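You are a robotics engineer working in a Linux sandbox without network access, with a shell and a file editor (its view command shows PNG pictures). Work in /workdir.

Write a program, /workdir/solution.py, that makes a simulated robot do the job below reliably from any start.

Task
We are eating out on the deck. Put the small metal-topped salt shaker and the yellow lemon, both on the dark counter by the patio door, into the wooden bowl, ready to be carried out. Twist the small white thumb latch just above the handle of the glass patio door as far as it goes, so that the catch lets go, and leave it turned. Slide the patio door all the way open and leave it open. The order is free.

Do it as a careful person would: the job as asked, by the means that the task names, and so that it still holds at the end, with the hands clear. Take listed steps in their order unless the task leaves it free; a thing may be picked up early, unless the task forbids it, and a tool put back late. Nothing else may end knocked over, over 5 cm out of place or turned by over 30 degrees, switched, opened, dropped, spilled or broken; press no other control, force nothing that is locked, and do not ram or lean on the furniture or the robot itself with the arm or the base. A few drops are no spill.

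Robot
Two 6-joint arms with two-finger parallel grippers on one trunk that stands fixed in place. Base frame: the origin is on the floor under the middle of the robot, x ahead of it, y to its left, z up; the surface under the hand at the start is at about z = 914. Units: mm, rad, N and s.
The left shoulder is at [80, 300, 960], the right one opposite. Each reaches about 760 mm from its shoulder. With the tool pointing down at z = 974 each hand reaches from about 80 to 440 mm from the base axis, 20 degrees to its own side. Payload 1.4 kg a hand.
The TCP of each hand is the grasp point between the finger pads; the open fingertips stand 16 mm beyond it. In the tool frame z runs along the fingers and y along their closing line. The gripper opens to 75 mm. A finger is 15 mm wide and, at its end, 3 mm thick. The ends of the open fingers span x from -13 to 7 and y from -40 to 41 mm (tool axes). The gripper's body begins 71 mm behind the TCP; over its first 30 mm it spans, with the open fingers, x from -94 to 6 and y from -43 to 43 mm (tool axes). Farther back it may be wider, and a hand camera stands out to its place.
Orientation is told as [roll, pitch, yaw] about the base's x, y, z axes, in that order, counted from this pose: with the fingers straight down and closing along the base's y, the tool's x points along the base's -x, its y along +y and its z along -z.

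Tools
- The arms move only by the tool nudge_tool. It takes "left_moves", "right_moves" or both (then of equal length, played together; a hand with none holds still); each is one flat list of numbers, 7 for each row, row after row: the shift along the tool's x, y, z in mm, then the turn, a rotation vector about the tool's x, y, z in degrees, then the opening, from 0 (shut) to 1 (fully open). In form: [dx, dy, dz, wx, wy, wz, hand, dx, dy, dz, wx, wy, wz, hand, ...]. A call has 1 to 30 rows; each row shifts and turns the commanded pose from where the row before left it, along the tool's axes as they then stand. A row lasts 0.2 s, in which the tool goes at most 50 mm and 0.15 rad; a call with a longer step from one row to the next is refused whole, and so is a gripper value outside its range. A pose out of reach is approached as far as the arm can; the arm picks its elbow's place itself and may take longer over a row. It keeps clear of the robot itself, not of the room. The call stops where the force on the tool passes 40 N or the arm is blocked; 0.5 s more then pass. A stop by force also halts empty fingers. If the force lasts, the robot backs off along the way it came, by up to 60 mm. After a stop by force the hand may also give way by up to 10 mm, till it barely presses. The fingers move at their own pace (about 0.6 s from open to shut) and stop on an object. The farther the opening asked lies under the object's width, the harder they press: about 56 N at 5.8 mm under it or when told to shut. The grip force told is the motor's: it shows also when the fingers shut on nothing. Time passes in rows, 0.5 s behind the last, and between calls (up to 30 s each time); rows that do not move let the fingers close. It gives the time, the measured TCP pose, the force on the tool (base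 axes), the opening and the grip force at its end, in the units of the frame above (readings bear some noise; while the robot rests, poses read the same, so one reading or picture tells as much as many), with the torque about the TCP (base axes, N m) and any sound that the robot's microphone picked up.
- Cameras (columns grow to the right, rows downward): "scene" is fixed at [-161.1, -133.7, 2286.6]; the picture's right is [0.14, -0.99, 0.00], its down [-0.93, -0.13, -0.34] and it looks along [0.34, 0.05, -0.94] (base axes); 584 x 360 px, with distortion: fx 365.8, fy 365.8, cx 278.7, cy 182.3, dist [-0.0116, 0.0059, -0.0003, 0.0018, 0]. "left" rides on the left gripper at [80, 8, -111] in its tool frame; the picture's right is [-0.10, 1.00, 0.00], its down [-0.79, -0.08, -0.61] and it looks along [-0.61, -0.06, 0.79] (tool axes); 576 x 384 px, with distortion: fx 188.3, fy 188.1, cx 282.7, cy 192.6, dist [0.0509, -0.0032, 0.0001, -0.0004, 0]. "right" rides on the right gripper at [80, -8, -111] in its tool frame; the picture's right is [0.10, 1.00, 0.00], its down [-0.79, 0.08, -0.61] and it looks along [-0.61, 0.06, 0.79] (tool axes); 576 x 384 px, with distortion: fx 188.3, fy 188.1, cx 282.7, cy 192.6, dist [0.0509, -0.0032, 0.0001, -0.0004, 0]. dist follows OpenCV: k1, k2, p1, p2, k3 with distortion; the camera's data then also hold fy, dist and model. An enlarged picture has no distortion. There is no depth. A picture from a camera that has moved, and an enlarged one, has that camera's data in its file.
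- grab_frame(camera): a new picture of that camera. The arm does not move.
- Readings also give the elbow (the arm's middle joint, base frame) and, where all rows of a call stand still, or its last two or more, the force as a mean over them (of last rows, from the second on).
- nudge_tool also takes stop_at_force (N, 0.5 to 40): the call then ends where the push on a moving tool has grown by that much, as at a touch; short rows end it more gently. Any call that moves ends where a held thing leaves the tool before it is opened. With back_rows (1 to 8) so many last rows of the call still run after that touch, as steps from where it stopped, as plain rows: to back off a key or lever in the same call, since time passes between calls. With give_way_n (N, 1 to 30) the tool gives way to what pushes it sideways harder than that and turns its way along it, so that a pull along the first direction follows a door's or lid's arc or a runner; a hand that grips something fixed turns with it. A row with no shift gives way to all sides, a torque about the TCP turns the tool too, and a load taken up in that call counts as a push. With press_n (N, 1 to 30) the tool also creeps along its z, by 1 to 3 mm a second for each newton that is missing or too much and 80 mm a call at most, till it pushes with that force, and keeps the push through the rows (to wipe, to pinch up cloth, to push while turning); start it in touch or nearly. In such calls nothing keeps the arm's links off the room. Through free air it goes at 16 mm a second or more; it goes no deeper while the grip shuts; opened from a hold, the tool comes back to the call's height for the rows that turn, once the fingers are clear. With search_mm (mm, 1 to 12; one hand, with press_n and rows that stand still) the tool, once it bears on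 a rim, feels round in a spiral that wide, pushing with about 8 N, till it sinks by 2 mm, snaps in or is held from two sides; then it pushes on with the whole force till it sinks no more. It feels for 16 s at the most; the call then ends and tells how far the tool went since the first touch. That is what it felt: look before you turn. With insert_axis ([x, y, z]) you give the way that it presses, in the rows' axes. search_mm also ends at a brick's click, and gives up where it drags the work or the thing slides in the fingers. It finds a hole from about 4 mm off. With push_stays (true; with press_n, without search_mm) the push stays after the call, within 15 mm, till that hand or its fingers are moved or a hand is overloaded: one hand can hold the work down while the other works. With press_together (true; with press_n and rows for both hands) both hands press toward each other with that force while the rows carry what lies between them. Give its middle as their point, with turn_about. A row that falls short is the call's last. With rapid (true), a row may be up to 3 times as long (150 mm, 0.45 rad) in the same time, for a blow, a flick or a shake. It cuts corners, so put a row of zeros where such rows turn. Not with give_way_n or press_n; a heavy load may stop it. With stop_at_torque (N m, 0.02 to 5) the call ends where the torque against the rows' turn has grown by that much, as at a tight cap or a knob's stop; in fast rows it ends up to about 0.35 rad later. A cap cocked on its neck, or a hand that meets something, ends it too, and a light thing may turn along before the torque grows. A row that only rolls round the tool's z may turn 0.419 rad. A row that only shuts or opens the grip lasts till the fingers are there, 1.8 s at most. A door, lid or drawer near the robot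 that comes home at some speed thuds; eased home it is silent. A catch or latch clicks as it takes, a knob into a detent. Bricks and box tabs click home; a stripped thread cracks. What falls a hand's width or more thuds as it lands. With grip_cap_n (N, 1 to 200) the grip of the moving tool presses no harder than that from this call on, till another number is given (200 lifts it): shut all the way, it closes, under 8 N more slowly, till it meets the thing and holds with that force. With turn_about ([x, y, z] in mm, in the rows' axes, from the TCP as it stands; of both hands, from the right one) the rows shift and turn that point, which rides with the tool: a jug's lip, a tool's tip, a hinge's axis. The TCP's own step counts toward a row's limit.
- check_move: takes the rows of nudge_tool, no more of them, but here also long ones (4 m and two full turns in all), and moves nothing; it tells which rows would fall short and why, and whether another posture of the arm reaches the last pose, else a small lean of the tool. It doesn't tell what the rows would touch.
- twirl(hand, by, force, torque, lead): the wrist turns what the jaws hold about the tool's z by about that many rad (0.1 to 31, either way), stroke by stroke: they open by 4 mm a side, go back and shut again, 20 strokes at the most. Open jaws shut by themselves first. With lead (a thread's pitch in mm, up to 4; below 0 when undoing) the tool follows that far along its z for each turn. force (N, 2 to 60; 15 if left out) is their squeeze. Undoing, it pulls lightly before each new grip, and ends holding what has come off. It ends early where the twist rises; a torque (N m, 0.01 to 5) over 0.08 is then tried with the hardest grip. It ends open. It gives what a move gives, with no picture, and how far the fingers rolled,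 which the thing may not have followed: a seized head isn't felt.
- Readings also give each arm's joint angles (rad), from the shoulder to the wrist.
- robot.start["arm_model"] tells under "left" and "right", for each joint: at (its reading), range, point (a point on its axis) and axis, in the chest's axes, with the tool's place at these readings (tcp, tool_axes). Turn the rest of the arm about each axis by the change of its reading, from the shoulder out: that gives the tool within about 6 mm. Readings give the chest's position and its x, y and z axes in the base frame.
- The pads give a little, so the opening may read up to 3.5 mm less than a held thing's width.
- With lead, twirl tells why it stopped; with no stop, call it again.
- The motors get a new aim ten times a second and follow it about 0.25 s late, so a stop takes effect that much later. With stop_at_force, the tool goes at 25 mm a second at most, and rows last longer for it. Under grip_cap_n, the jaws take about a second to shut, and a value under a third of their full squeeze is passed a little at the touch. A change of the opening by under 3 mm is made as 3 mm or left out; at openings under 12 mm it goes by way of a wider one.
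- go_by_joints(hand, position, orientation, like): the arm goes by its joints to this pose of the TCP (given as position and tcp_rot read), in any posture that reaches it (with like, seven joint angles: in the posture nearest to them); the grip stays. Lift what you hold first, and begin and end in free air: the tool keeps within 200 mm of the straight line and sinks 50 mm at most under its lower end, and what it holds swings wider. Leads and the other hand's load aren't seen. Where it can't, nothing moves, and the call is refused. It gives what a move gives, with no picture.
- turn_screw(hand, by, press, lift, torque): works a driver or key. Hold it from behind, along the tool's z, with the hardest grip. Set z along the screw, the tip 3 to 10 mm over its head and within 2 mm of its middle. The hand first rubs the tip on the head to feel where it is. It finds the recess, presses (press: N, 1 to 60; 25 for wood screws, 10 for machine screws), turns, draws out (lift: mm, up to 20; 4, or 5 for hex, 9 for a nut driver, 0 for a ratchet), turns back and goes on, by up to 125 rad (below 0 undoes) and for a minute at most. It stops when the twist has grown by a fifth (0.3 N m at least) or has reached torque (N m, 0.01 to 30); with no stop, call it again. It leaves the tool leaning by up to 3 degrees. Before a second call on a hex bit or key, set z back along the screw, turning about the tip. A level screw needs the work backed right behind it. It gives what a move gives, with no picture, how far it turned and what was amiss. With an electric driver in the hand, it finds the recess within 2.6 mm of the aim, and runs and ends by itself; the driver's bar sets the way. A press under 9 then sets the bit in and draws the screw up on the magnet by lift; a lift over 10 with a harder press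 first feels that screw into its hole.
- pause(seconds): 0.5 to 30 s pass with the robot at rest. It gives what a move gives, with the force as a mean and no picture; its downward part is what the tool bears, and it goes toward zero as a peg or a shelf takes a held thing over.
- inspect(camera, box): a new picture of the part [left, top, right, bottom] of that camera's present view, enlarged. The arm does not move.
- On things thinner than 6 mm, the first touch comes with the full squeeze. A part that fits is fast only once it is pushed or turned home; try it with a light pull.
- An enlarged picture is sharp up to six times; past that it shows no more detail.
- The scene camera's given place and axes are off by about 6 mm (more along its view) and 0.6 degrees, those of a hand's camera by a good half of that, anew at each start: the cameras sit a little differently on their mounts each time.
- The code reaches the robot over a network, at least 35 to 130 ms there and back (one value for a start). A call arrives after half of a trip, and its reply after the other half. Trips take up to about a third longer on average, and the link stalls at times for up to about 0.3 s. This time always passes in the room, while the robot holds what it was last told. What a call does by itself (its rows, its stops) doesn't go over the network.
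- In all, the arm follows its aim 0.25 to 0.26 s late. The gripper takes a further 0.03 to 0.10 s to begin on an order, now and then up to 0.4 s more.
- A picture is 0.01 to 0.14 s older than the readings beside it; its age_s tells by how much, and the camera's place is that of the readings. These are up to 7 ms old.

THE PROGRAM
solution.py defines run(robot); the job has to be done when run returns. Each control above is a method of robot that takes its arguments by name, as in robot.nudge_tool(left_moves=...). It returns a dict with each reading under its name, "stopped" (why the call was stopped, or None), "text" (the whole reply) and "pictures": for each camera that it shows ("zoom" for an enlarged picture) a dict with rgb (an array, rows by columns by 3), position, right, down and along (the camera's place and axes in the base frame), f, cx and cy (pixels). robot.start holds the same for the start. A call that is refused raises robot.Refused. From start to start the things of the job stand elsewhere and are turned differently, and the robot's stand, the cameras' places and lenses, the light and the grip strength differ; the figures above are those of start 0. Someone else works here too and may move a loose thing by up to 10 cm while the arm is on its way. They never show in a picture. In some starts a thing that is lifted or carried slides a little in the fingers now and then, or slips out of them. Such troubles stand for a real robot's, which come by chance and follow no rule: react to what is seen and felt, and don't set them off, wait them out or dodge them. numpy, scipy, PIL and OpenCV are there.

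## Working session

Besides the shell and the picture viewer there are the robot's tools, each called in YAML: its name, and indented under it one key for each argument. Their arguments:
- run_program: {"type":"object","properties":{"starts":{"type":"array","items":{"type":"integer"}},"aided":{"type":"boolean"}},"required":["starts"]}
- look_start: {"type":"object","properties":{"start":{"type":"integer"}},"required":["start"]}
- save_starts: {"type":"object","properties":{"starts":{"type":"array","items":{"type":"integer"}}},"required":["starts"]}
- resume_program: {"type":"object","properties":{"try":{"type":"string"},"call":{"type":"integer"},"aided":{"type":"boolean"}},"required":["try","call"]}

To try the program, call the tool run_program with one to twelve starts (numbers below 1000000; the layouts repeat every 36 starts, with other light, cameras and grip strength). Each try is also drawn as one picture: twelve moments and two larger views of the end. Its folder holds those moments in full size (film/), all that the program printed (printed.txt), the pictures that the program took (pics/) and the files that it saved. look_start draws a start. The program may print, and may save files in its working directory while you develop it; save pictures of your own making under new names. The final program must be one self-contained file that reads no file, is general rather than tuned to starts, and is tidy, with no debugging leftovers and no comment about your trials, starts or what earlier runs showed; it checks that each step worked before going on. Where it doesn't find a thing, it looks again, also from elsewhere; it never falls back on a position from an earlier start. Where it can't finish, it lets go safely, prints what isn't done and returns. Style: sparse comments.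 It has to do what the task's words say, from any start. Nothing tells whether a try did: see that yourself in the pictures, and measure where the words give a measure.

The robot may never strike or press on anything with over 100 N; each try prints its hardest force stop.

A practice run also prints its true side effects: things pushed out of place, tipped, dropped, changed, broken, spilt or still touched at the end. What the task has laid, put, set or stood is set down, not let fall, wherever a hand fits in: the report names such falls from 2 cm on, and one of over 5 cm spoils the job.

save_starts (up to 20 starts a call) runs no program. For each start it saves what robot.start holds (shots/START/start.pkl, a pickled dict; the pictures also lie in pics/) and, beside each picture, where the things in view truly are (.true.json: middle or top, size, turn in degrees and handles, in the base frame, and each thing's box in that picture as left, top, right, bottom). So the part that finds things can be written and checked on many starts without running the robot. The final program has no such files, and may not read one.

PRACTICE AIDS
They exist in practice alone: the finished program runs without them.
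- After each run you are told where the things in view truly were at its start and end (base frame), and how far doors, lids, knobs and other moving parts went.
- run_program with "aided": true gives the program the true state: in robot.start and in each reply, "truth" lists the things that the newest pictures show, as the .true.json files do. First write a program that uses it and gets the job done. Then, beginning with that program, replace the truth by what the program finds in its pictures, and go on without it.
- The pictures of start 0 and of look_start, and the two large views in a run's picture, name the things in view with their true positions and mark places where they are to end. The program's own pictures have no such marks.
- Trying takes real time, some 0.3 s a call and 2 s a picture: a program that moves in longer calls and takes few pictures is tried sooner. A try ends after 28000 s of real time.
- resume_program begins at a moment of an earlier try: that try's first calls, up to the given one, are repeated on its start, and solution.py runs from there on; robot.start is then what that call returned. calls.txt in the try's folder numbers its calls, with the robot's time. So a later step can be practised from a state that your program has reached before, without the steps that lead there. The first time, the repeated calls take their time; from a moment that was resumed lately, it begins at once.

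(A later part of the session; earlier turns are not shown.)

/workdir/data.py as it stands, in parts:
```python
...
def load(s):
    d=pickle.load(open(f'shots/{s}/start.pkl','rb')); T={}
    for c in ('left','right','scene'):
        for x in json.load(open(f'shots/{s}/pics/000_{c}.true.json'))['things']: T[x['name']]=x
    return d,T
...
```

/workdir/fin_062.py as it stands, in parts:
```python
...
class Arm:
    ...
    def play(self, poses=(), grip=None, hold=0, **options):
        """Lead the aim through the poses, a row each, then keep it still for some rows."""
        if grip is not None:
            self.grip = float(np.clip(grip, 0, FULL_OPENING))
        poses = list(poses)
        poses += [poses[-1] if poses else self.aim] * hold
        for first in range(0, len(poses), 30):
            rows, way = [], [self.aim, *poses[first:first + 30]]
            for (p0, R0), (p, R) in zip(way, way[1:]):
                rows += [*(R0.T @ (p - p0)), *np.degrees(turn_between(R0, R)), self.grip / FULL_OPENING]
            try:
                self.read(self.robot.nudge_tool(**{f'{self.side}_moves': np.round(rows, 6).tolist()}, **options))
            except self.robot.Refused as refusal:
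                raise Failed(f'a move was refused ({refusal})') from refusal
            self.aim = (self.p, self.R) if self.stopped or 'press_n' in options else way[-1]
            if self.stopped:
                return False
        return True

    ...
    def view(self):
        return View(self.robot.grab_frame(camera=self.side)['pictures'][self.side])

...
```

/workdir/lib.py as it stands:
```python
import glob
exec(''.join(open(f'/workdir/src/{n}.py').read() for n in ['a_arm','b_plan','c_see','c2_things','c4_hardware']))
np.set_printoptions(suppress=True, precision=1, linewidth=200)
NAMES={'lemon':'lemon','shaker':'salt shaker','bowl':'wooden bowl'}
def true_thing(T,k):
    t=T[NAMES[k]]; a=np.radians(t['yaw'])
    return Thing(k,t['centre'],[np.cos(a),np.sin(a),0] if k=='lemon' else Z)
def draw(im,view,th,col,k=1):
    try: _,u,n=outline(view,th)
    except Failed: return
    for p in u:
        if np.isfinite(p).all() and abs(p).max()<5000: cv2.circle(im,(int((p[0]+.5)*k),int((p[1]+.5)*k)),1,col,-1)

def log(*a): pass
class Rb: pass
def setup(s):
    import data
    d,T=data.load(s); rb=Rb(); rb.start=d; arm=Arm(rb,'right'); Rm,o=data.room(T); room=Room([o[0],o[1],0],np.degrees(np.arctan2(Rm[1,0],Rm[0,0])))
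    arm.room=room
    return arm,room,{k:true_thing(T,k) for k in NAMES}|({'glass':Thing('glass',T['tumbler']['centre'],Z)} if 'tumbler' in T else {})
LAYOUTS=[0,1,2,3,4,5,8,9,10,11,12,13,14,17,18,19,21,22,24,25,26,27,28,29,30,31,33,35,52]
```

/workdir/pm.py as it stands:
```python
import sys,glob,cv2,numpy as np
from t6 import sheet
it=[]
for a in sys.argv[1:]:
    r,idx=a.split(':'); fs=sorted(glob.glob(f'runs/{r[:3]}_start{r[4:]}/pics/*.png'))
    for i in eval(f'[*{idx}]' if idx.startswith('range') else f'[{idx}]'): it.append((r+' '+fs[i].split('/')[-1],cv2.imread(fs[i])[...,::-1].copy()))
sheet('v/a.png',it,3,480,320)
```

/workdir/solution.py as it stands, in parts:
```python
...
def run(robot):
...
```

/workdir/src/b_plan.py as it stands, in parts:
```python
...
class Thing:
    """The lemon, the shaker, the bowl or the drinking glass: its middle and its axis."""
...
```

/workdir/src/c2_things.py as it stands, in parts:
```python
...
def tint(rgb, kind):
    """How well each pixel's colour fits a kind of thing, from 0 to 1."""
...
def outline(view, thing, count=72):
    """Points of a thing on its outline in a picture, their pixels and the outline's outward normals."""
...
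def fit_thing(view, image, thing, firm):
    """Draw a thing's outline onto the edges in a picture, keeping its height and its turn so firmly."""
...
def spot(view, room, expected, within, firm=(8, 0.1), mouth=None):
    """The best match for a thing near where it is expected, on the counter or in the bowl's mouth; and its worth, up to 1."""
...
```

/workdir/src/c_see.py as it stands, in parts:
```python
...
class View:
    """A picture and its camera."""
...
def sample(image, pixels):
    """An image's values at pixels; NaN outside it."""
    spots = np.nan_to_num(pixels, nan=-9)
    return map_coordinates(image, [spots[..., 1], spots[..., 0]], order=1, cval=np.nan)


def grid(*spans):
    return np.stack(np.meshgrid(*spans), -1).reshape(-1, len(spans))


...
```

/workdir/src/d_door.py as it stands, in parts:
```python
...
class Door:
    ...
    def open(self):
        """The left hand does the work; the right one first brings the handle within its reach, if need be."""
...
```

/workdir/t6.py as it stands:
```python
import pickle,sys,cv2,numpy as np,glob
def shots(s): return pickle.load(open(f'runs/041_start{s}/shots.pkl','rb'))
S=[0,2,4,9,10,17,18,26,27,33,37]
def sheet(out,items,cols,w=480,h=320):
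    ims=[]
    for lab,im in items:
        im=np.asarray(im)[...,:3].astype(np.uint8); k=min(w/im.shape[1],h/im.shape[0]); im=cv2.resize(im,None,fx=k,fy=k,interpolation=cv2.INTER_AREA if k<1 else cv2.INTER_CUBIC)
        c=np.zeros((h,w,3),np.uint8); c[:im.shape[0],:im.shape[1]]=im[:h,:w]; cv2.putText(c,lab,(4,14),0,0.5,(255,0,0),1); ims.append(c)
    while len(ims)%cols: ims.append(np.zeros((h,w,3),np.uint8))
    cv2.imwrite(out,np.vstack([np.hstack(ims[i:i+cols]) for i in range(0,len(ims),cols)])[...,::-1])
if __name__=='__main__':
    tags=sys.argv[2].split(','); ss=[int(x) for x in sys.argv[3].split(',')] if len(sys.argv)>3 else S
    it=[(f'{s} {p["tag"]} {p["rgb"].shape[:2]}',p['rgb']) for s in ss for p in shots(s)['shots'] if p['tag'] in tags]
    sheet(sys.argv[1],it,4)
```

```bash
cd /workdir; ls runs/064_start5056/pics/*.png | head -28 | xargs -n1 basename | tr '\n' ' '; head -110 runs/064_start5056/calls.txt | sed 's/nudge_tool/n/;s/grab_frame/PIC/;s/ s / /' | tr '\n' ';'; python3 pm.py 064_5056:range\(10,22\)
```

```text
000_left.png 000_right.png 000_scene.png 005_zoom.png 008_right.png 010_right.png 013_right.png 016_right.png 020_right.png 032_right.png 036_right.png 049_right.png 051_right.png 054_right.png 057_right.png 064_right.png 067_right.png 071_right.png 079_right.png 085_zoom.png 087_zoom.png 090_zoom.png 092_right.png 094_right.png 097_right.png 099_right.png 101_right.png 107_zoom.png 1 3.8 n;2 5.8 n;3 8.8 n;4 8.8 inspect;5 12.6 n;6 12.7 PIC;7 16.0 n;8 16.0 PIC;9 20.7 n;10 20.8 PIC;11 26.1 n;12 26.1 PIC;13 27.3 n;14 28.7 n;15 29.6 n;16 29.7 PIC;17 30.5 n;18 31.3 n;19 32.1 n;20 33.3 n;21 34.0 n;22 36.8 n;23 38.6 n;24 42.2 n;25 42.3 PIC;26 44.2 n;27 45.4 n;28 46.2 n;29 46.3 PIC;30 48.1 n;31 49.3 n;32 50.4 n;33 51.4 n;34 52.1 n;35 53.7 n;36 55.5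 n;37 56.5 n;38 59.1 n;39 59.2 PIC;40 63.9 n;41 63.9 PIC;42 65.8 n;43 66.0 PIC;44 67.0 n;45 68.2 n;46 68.3 PIC;47 69.5 n;48 70.5 n;49 74.2 n;50 76.0 n;51 79.0 n;52 79.1 PIC;53 80.2 n;54 80.2 PIC;55 81.3 n;56 82.5 n;57 83.5 n;58 83.6 PIC;59 85.0 n;60 86.6 n;61 87.9 n;62 88.9 n;63 92.3 n;64 92.4 PIC;65 93.2 go_by_joints;66 94.4 n;67 95.2 go_by_joints;68 100.8 n;69 100.9 inspect;70 105.1 n;71 105.1 inspect;72 110.1 n;73 110.2 inspect;74 113.6 n;75 113.7 PIC;76 115.7 n;77 115.8 PIC;78 117.6 n;79 117.7 PIC;80 119.5 n;81 119.6 PIC;82 121.1 n;83 121.1 PIC;84 122.0 go_by_joints;85 123.1 n;86 123.9 go_by_joints;87 127.1 n;88 127.2 inspect;89 131.3 n;90 131.4 inspect;91 136.4 n;92 136.5 inspect;93 140.0 n;94 140.1 PIC;95 142.1 n;96 142.2 PIC;97 144.3 n;98 144.3 PIC;99 146.2 n;100 146.2 PIC;101 147.7 n;102 147.8 PIC;103 148.6 go_by_joints;104 149.8 n;105 150.5 go_by_joints;106 153.7 n;107 153.8 inspect;108 157.9 n;109 158.0 inspect;110 162.9 n;
```

View /workdir/v/a.png

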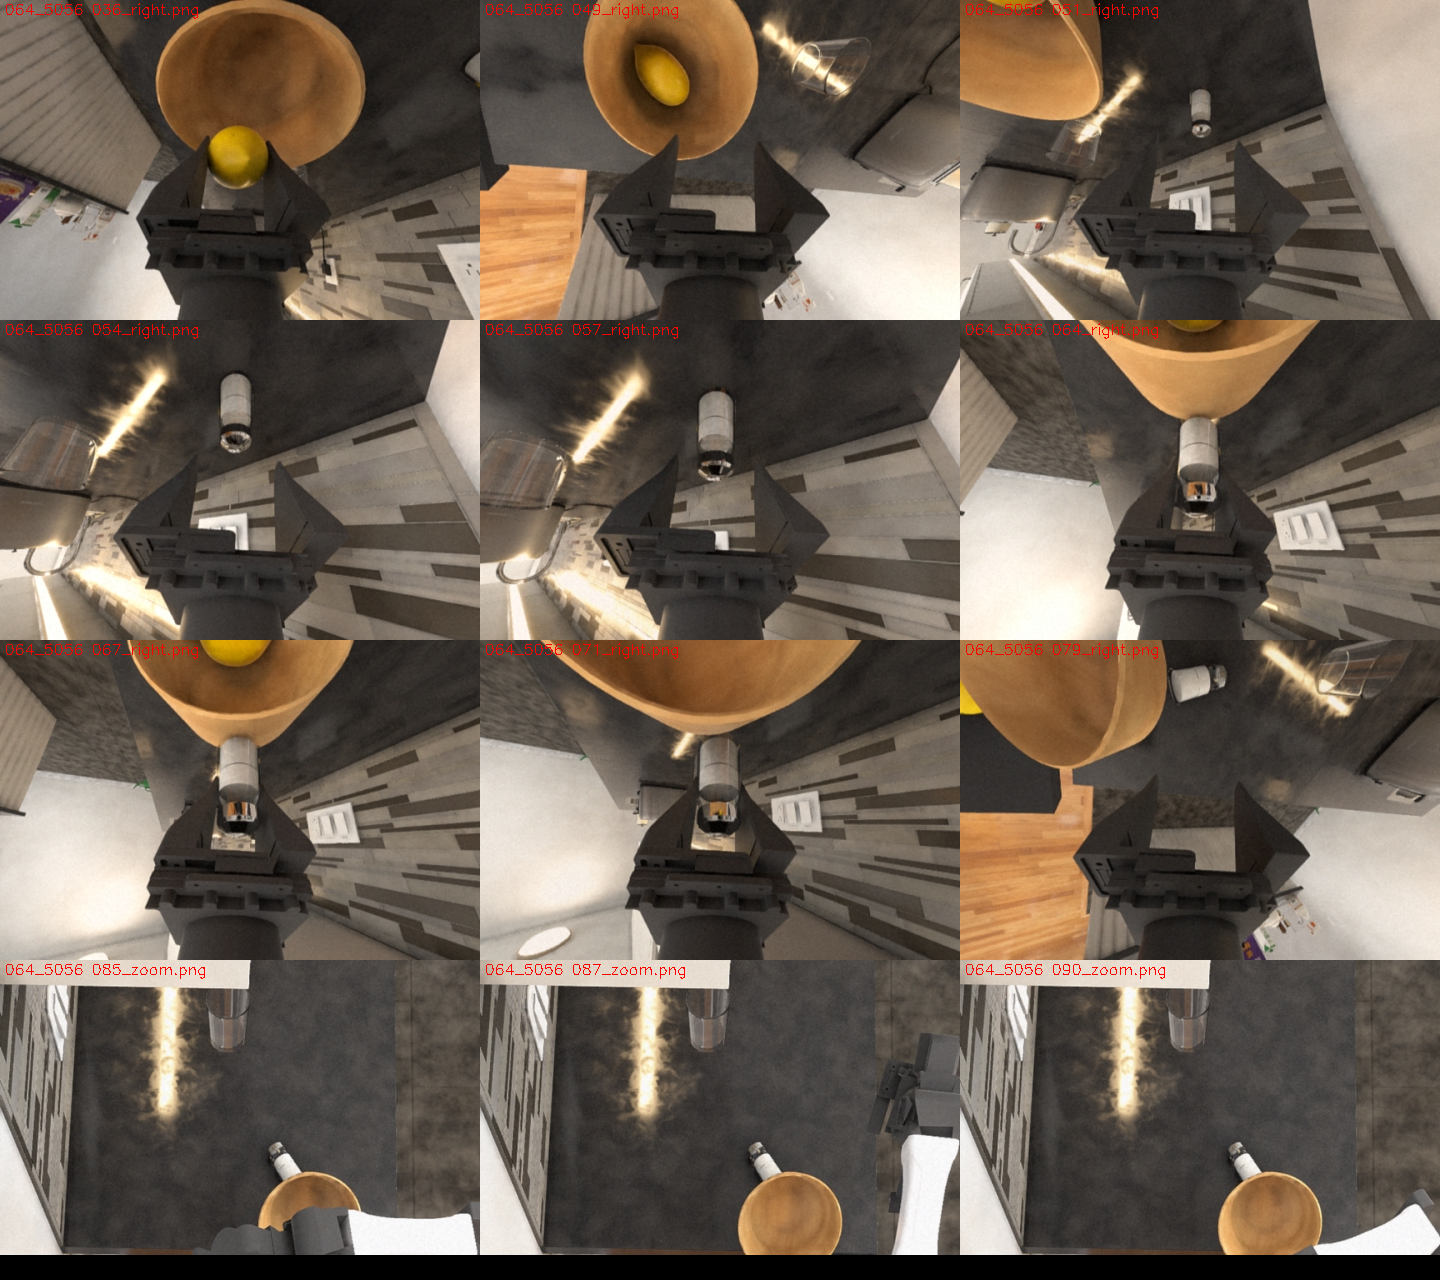

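```bash
cd /workdir && cat >> lib.py <<'E'
def picview(run,name):
    import json
    f=f'/workdir/runs/{run[:3]}_start{run[4:]}/pics/{name}'
    d=json.load(open(f+'.json')); d['rgb']=cv2.imread(f+'.png')[...,::-1].copy(); return View(d),d['rgb']
E
cat > t44.py <<'E'
from lib import *
from t6 import sheet
arm,room,things=setup(52); it=[]
b=Thing('bowl',[234,-670,970],Z)
for n,within,firm in (('008',220,(.05,.1)),('032',220,(.05,.1)),('049',70,(.05,.1)),('064',220,(.05,.1)),('067',220,(.05,.1)),('071',70,(.3,99))):
    v,im=picview('064_5056',n+'_right'); new,sc=spot(v,room,b,within,firm=firm)
    _,px,_=outline(v,new); shown=np.isfinite(sample(v.rgb[...,0],px)).mean()
    print(n,v.position,new.middle,round(sc,2),new.middle-b.middle,'shown',shown.round(2))
    draw(im,v,new,(255,0,0))
    if n>'06':
        best_=max((fit_thing(v,tint(v.rgb,'bowl'),Thing('bowl',m,Z),(.3,.1)) for m in grid(np.arange(150,280,25.),np.arange(-680,-540,25.),[975.])),key=lambda f:f[1]); print('    best',best_[0].middle,best_[1]); draw(im,v,best_[0],(0,255,0))
    b=new; it.append((n,im))
sheet('v/a.png',it,3,480,320)
E
python3 t44.py
```

```text
008 [ 151.1 -516.8 1170.1] [ 226.16 -690.68  990.25] 0.99 [ -7.84 -20.68  20.25] shown 1.0
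032 [ 148.6 -532.5 1165.6] [ 224.34 -691.56  986.29] 0.83 [-1.82 -0.88 -3.96] shown 1.0
049 [ 243.7 -612.8 1209.4] [ 221.95 -691.51  983.93] 0.92 [-2.39  0.04 -2.36] shown 0.75
064 [ 141.4 -525.2 1167.9] [ 178.7  -619.48  947.29] 0.72 [-43.25  72.04 -36.63] shown 0.5
    best [ 181.97 -628.03  940.88] 0.8343341727005807
067 [ 115.1 -468.9 1174.4] [ 157.84 -581.8   976.7 ] 0.66 [-20.86  37.67  29.41] shown 0.5
    best [ 158.06 -581.84  976.71] 0.6474739710489908
071 [ 137.1 -511.  1133.4] [ 159.83 -591.76  985.85] 0.68 [ 1.99 -9.95  9.15] shown 0.4
    best [ 158.87 -590.41  986.18] 0.6974499
```

View /workdir/v/a.png

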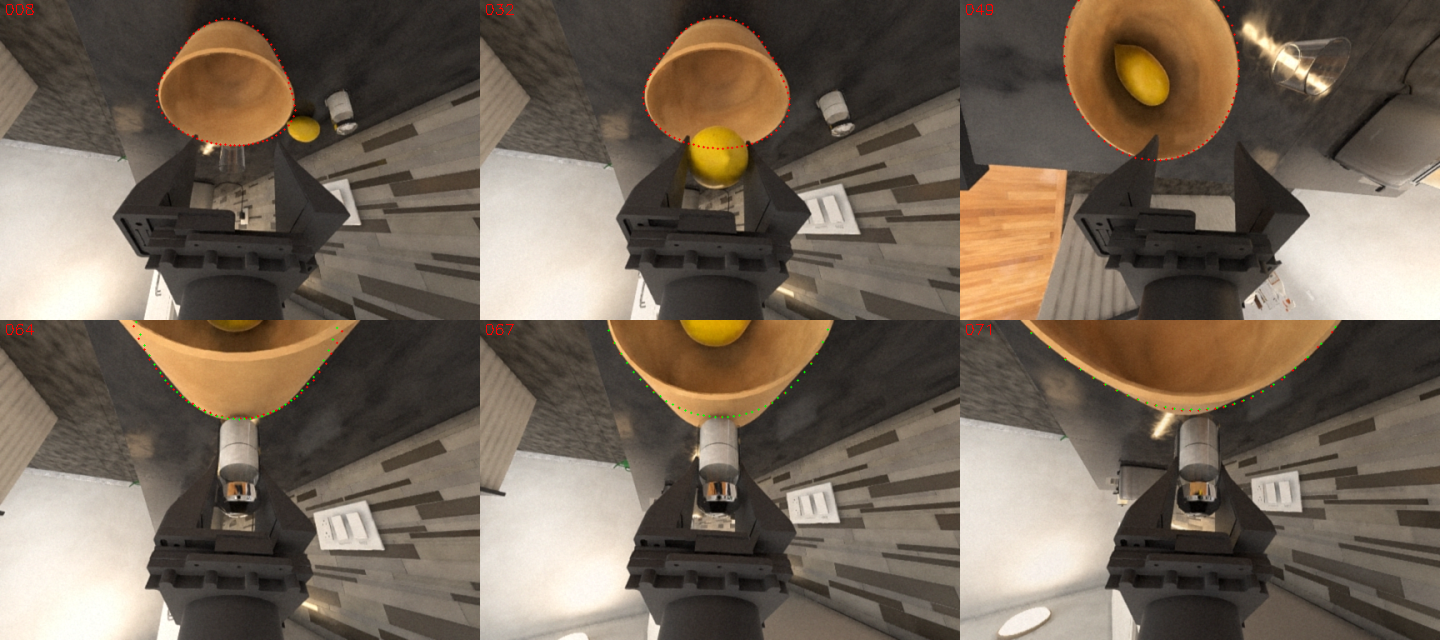

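```bash
cd /workdir && ls runs/064_start5056/film; python3 - <<'E'
import json,numpy as np,glob,cv2
np.set_printoptions(suppress=True,precision=2)
for n in ('049','051','054','057','064','067'):
    d=json.load(open(f'runs/064_start5056/pics/{n}_right.json')); print(n,np.round(d['position']),np.round(d['along'],2),np.round(d['right'],2))
fs=sorted(glob.glob('runs/064_start5056/film/*.png'))[:4]
im=[cv2.resize(cv2.imread(f),(640,400)) for f in fs]; cv2.imwrite('v/a.png',np.vstack([np.hstack(im[:2]),np.hstack(im[2:])]))
E
```

```text
00_0s.png
01_37s.png
02_59s.png
03_101s.png
04_148s.png
05_216s.png
06_272s.png
07_380s.png
08_526s.png
09_687s.png
10_763s.png
11_874s.png
049 [ 244. -613. 1209.] [-0.39 -0.62 -0.68] [ 0.45 -0.77  0.45]
051 [ 282. -513. 1145.] [ 0.73 -0.59 -0.33] [ 0.62  0.79 -0.05]
054 [ 348. -564. 1089.] [ 0.76 -0.59 -0.27] [ 0.6   0.8  -0.05]
057 [ 354. -572. 1053.] [ 0.76 -0.59 -0.28] [ 0.6   0.8  -0.06]
064 [ 141. -525. 1168.] [ 0.41 -0.85 -0.34] [ 0.89  0.45 -0.06]
067 [ 115. -469. 1174.] [ 0.41 -0.89 -0.22] [ 0.9   0.43 -0.06]
```

View /workdir/v/a.png

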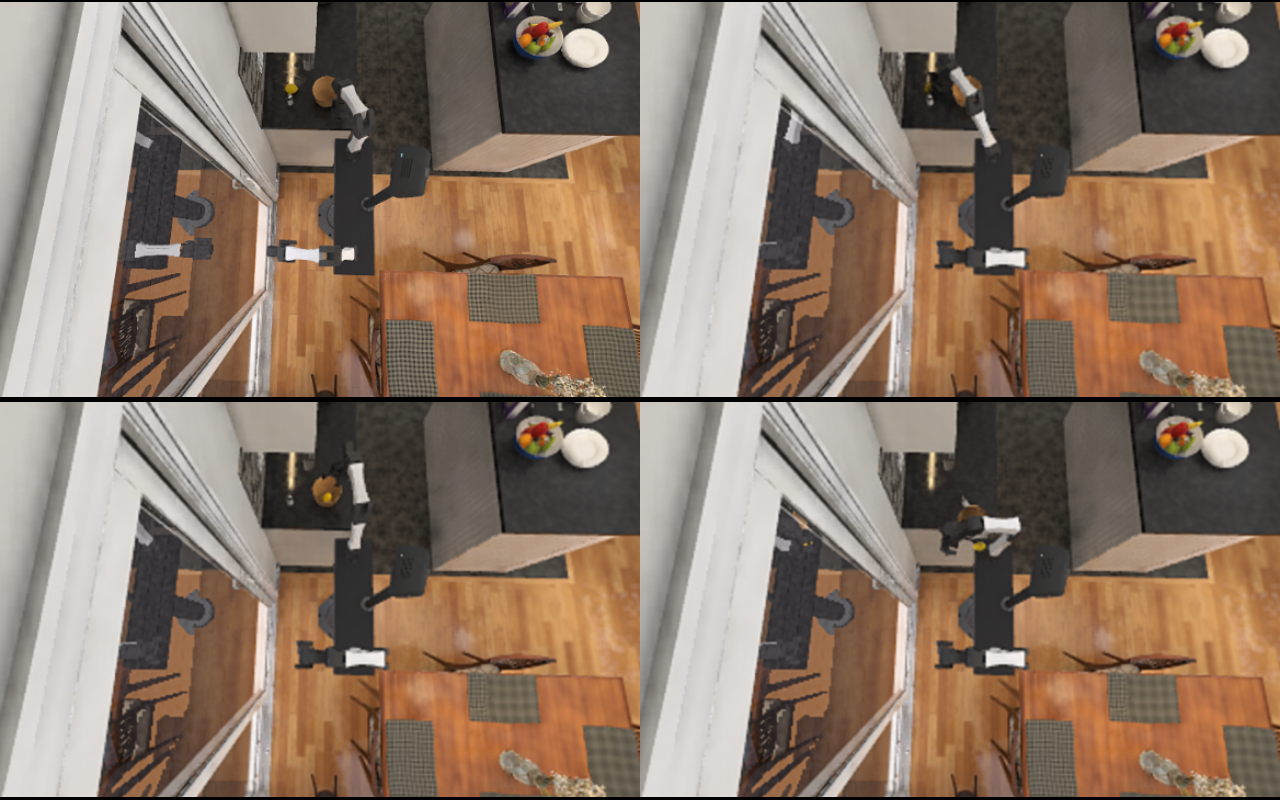

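```bash
cd /workdir; cmp solution.py fin_062.py && echo same; ls; ls tries | tail -20 2>/dev/null
```

```text
same
avg.py
data.py
door_tab.py
e1.py
e2.py
e3.py
e4.py
e5.py
ed.py
fin_062.py
final.py
kin.py
leaf.pkl
lib.py
lines.pkl
mk.sh
mont.py
opt_door.py
pics
pm.py
r1.py
runs
sh.py
shm.py
shots
sol_057.py
sol_060.py
solution.py
src
src_bak5
src_bak6
src_bak7
src_bak8
src_bak9
start0
t1.py
t10.py
t11.py
t12.py
t13.py
t14.py
t15.py
t16.py
t17.py
t18.py
t19.py
t2.py
t20.py
t21.py
t22.py
t23.py
t24.py
t25.py
t26.py
t27.py
t28.py
t29.py
t3.py
t30.py
t31.py
t32.py
t33.py
t34.py
t35.py
t36.py
t37.py
t38.py
t39.py
t4.py
t40.py
t41.py
t42.py
t43.py
t44.py
t5.py
t6.py
t7.py
t8.py
t9.py
t_ik.py
tab.py
v
```

```bash
cd /workdir; cat src/c3_counter.py
```

```text
SURE = {'lemon': 0.75, 'shaker': 0.52, 'bowl': 0.6}
WIDTH = {'lemon': (46, 73), 'shaker': (28, 46)}
GENTLE_GRIP, HARD_GRIP = 22, 200
HOVER = COUNTER + 205


class Counter:
    """The right arm's work at the counter. The things are kept where that hand's camera sees them."""

    def __init__(self, robot, arm, room):
        self.robot, self.arm, self.room = robot, arm, room
        self.things, self.in_bowl, self.tried = {}, {}, []
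        self.load = self.grasp = None
        self.width, self.standing, self.upset = 0.0, True, False

    def others(self, *kinds):
        return [thing for thing in self.things.values() if thing.kind not in kinds]

    def check(self, went):
        """Raise unless the last move went through with the load still in the grip."""
        if self.load and self.arm.opening < self.width - 12:
            kind, self.load, self.upset = self.load.kind, None, True
            raise Failed(f'the {kind} slipped from the fingers')
        if not went:
            raise Failed(f'the hand was stopped: {self.arm.stopped}')

    def go(self, p, R):
        self.check(route(self.arm, self.room, self.others(), p, R, self.load))

    def rise(self):
        """Straight up, clear of everything on the counter."""
        arm = self.arm
        postures = [arm.ik(*within_reach(arm, np.r_[arm.p[:2], z], arm.R)) for z in np.arange(arm.p[2] + 25, HOVER + 10, 25)]
        return arm.through([q for q in postures if np.isfinite(q).all()], step=30)

    def hover(self, point):
        x, y, _ = point - self.arm.base
        place = point - np.array([x, y, 0]) / np.hypot(x, y) * np.interp(np.hypot(x, y), [420, 680], [50, 150])
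        self.go(*within_reach(self.arm, np.r_[place[:2], HOVER], tool(np.degrees(np.arctan2(y, x)), 33)))

    def overlook(self):
        """Find the things roughly with the scene camera, swinging the arm out of its way as needed."""
        arm, room = self.arm, self.room
        scene = View(self.robot.start['pictures']['scene'])
        corners = scene.pixels(room.at([[x, y, z] for x in (-640, -80) for y in (-370, -860) for z in (914, 1030)]))
        box = np.clip([np.nanmin(corners, 0), np.nanmax(corners, 0)], 0, scene.size).astype(int).ravel().tolist()
        guesses = [Thing.resting(kind, room.at([-330, -580, 0]), COUNTER, axis) for kind, axis in
                   [('bowl', Z), ('lemon', X), ('shaker', Z)] + [('shaker', X)] * self.upset if kind not in self.in_bowl]
        found = {}
        for heading in (10, -100, 35):
            self.check(arm.through([arm.folded(np.degrees(arm.q[0])), arm.folded(room.heading + heading)]))
            view = View(keep(self.robot.inspect(camera='scene', box=box), 'zoom'))
            fits = [spot(view, room, guess, 500) for guess in guesses]
            fits.append(find_glass(view, room, [thing for thing, _ in fits]))
            for thing, score in fits:
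                found[thing.kind] = max(found.get(thing.kind, (thing, 0)), (thing, score), key=lambda fit: fit[1])
            log('overlook', heading, [(k, t.middle.round(), t.axis.round(1), round(s, 2)) for k, (t, s) in found.items()])
            if all(score > SURE[kind] + 0.12 for kind, (_, score) in found.items() if kind in SURE):
                break
        self.things.update({kind: thing for kind, (thing, _) in found.items()})

    def glance(self, kind, carry_over):
        """Find a thing with the hand's camera, and any others in view; gives how far it is from where it was thought."""
        view, old = self.arm.view(), self.things[kind]
        new, score = spot(view, self.room, old, 220, firm=(0.05, 0.1))
        if kind == 'shaker' and self.upset:
            new, score = standing_or_lying(view, self.room, old)
        log('glance', kind, new.middle, new.axis.round(2), f'{score:.2f}', new.middle - old.middle)
        if score < SURE[kind]:
            return view, np.inf
        self.things[kind], moved = new, norm(new.middle - old.middle)
        for other in self.others(kind, *self.in_bowl):
            if carry_over and moved < 75:
                other.middle[:2] += (new.middle - old.middle)[:2]
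            other.middle[2] = new.middle[2] - new.height() + other.height()
            if other.kind in SURE:
                seen, score = spot(view, self.room, other, 120)
                log('   also', other.kind, seen.middle, f'{score:.2f}', seen.middle - other.middle)
                if score > SURE[other.kind] + 0.2:
                    self.things[other.kind] = seen
        return view, moved

    def seek(self, kind, carry_over=False):
        """Bring the hand over a thing and see it from there; if it isn't there, search the counter."""
        places = [self.room.at([x, y, COUNTER]) for x, y in ((-250, -450), (-250, -620), (-480, -650), (-480, -480))]
        for place in [None] + places:
            if place is not None:
                self.things[kind].middle[:2], carry_over = place[:2], False
            for _ in range(3):
                self.hover(self.things[kind].middle)
                view, moved = self.glance(kind, carry_over)
                carry_over = False
                if moved < 55:
                    return view
                if moved == np.inf:
                    break
        raise Failed(f'the {kind} is nowhere to be seen')

    def sight(self, kind, within):
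        """From close by, where the arm's own errors count least, see a thing again and shift all places to match."""
        view, thing = self.arm.view(), self.things[kind]
        seen, score = spot(view, self.room, thing, 70, firm=(0.3, 99))
        shift, ray = seen.middle - thing.middle, (thing.middle - view.position) / norm(thing.middle - view.position)
        log('sight', kind, seen.middle, seen.axis.round(2), f'{score:.2f}', shift)
        if score < SURE[kind] - 0.24 or norm(shift) > within:
            raise Failed(f'the {kind} is not where it was')
        shift -= (0.7 if kind == 'lemon' else 0.1) * (shift @ ray) * ray
        for thing in self.others():
            thing.middle += shift
        return shift

    def look_into_bowl(self):
        """See what the bowl holds, with the hand rolled so that its camera looks straight in."""
        x, y, _ = self.things['bowl'].middle - self.arm.base
        R = tool(np.degrees(np.arctan2(y, x)), 28, 90)
        self.go(*within_reach(self.arm, np.r_[self.things['bowl'].middle[:2], HOVER] - 35 * R[:, 0], R))
        view = self.arm.view()
        bowl, score = spot(view, self.room, self.things['bowl'], 70, firm=(0.05, 0.1))
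        log('top', bowl.middle - self.things['bowl'].middle, f'{score:.2f}')
        if score < SURE['bowl'] - 0.2:
            raise Failed('the bowl is not where it was')
        rim = view.pixels(bowl.middle + 70 * CIRCLE + BOWL_RIM / 2 * Z)
        mouth = cv2.fillPoly(np.zeros(view.rgb.shape[:2]), [np.nan_to_num(rim).astype(np.int32)], 1) > 0
        mouth[int(view.pixels(self.arm.p + FINGERTIP * self.arm.R[:, 2])[1]) - 16:] = False
        self.in_bowl = {}
        for kind, colour, axis in ('lemon', 'lemon', X), ('shaker', 'pale', Z):
            rows, columns = np.nonzero(mouth & (cv2.medianBlur(tint(view.rgb, colour), 5) > 0.5))
            area = len(rows) * (norm(bowl.middle - view.position) / view.focal[0])**2
            log('in bowl', kind, f'{area:.0f}')
            if area > 600:
                thing = Thing.resting(kind, bowl.middle, bowl.middle[2] + BOWL_FLOOR - BOWL_RIM / 2, axis)
                thing.middle = view.ground([columns.mean(), rows.mean()], thing.middle[2])[0]
                if kind == 'lemon':
                    thing = spot(view, self.room, thing, 40, firm=(8, 0.1), mouth=mouth)[0]
                self.things[kind], self.in_bowl[kind] = thing, Thing(kind, thing.middle - bowl.middle, thing.axis)
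                log('   lies', thing.middle - bowl.middle, thing.axis.round(2))

    def plan(self, kind, like=None, without=None):
        return plan_grasp(self.arm, self.room, self.things[kind], self.others(kind, without), self.tried, like)

    def pick(self, kind):
        arm = self.arm
        p, R, cost = self.plan(kind)
        log('plan', kind, p, f'{cost:.1f}')
        self.tried.append(R)
        self.go(*drawn_back(arm, p, R, 70))
        self.sight(kind, within=36)
        p, R, cost = self.plan(kind, like=R)
        log('plan', kind, p, f'{cost:.1f}')
        offset = p - self.things[kind].hold()
        self.check(arm.settle(*drawn_back(arm, p, R, 70), tries=1) and arm.settle(*drawn_back(arm, p, R, 34)))
        self.sight(kind, within=22)
        p = self.things[kind].hold() + offset
        if abs((p - arm.p) @ arm.R[:, 1] - (p - drawn_back(arm, p, R, 34)[0]) @ R[:, 1]) > 2.5:
            self.check(arm.settle(*drawn_back(arm, p, R, 34)))
        self.check(arm.settle(p, R, tries=2))
        arm.play(grip=0, hold=6, grip_cap_n=GENTLE_GRIP)
        log('gripped', arm.opening, arm.R.T @ (self.things[kind].middle - arm.p), arm.force)
        if not WIDTH[kind][0] < arm.opening < WIDTH[kind][1]:
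            raise Failed(f'the {kind} is not well in the grip')
        thing, self.tried = self.things.pop(kind), []
        self.load = Thing(kind, arm.R.T @ (thing.middle - arm.p) * [1, 0, 1], arm.R.T @ thing.axis)
        self.grasp, self.width, self.standing = (arm.p, arm.R), arm.opening, thing.upright()
        self.check(self.rise())

    def lower(self, places, R, into=None):
        """Take the load down through these places till it is borne, and let go of it."""
        arm = self.arm
        self.go(*within_reach(arm, np.r_[places[0][:2], max(places[0][2] + 75, HOVER - 15)], R))
        self.check(arm.settle(*within_reach(arm, places[0] + 45 * Z, R), tries=2))
        if into:
            places = places + self.sight(into, within=30)
        for count, place in enumerate(places, 1):
            pose = within_reach(arm, place, R)
            self.check(arm.settle(*pose, tries=1 + (count == len(places)), step=10))
            borne = norm(arm.p - pose[0]) > 15
            if borne:
                break
        if arm.p[2] > places[-1][2] + 30:
            raise Failed('the hand met something on its way down')
        for _ in range(6):
            height = arm.p[2]
            if borne or gap([self.things['bowl']], hand_balls(arm, arm.opening), arm.p - 6 * Z, arm.R) < 0:
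                break
            self.check(arm.through([arm.ik(*within_reach(arm, arm.aim[0] - 6 * Z, arm.aim[1]))]))
            log('down', arm.p - places[-1], arm.force, arm.opening)
            borne = height - arm.p[2] < 3
        log('let go', arm.p - places[-1], borne, gap([self.things['bowl']], hand_balls(arm, arm.opening), arm.p, arm.R))
        load, self.load, self.tried = self.load, None, []
        axis = Z if self.standing else arm.R @ load.axis * [1, 1, 0]
        self.things[load.kind] = Thing(load.kind, arm.p + arm.R @ load.middle, axis / norm(axis))
        arm.play(grip=arm.opening + 12, hold=4)
        self.check(self.rise())
        arm.play(grip=FULL_OPENING, hold=1)

    def put_in_bowl(self):
        self.seek('bowl')
        bowl = self.things['bowl']
        inside = [Thing(thing.kind, bowl.middle + thing.middle, thing.axis) for thing in self.in_bowl.values()]
        places, R = plan_release(self.arm, self.load, self.standing, bowl, inside, self.others('bowl', *self.in_bowl), self.tried)
        log('release', places[-1] + R @ self.load.middle - bowl.middle, R[:, 2], R @ self.load.axis)
        self.tried.append(R)
        self.lower(places, R, into='bowl')

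    def step(self, order):
        """Do what is next; gives the things that are not yet seen in the bowl."""
        if self.load:
            self.put_in_bowl()
        else:
            self.overlook()
            self.seek('bowl', carry_over=True)
        self.look_into_bowl()
        wanted = [kind for kind in order if kind not in self.in_bowl]
        if wanted:
            kind = wanted[0]
            self.seek(kind)
            if wanted == ['lemon', 'shaker'] and self.plan('lemon')[2] > self.plan('lemon', without='shaker')[2] + 7:
                self.seek('shaker')
                self.pick('shaker')
                p, R = plan_parking(self.arm, self.room, self.load, self.grasp, self.others())
                self.lower([p + 25 * Z, p], R)
                self.seek(kind)
            self.pick(kind)
        return wanted

    def recover(self):
        """Get clear after a mishap. What stops the arm up there is the cabinet, so it then keeps lower."""
        arm = self.arm
        if arm.stopped and arm.headroom(arm.q) < 50:
            arm.ceiling = max(arm.ceiling - 10, CEILING - 30)
        arm.sync()
        if not self.load:
            arm.play(grip=FULL_OPENING, hold=3)
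        with contextlib.suppress(Failed):
            self.rise()
        arm.sync()

    def fill_bowl(self):
        for order in [('lemon', 'shaker')] * 8 + [('shaker', 'lemon')] * 5:
            try:
                if not self.step(order):
                    return
            except Failed as trouble:
                print(f'Trying again: {trouble}.')
                log('TROUBLE', trouble)
                self.recover()
        if self.load:
            p, R = self.grasp
            self.lower([p + 25 * Z, p], R)
        raise Failed('every attempt went wrong')
```

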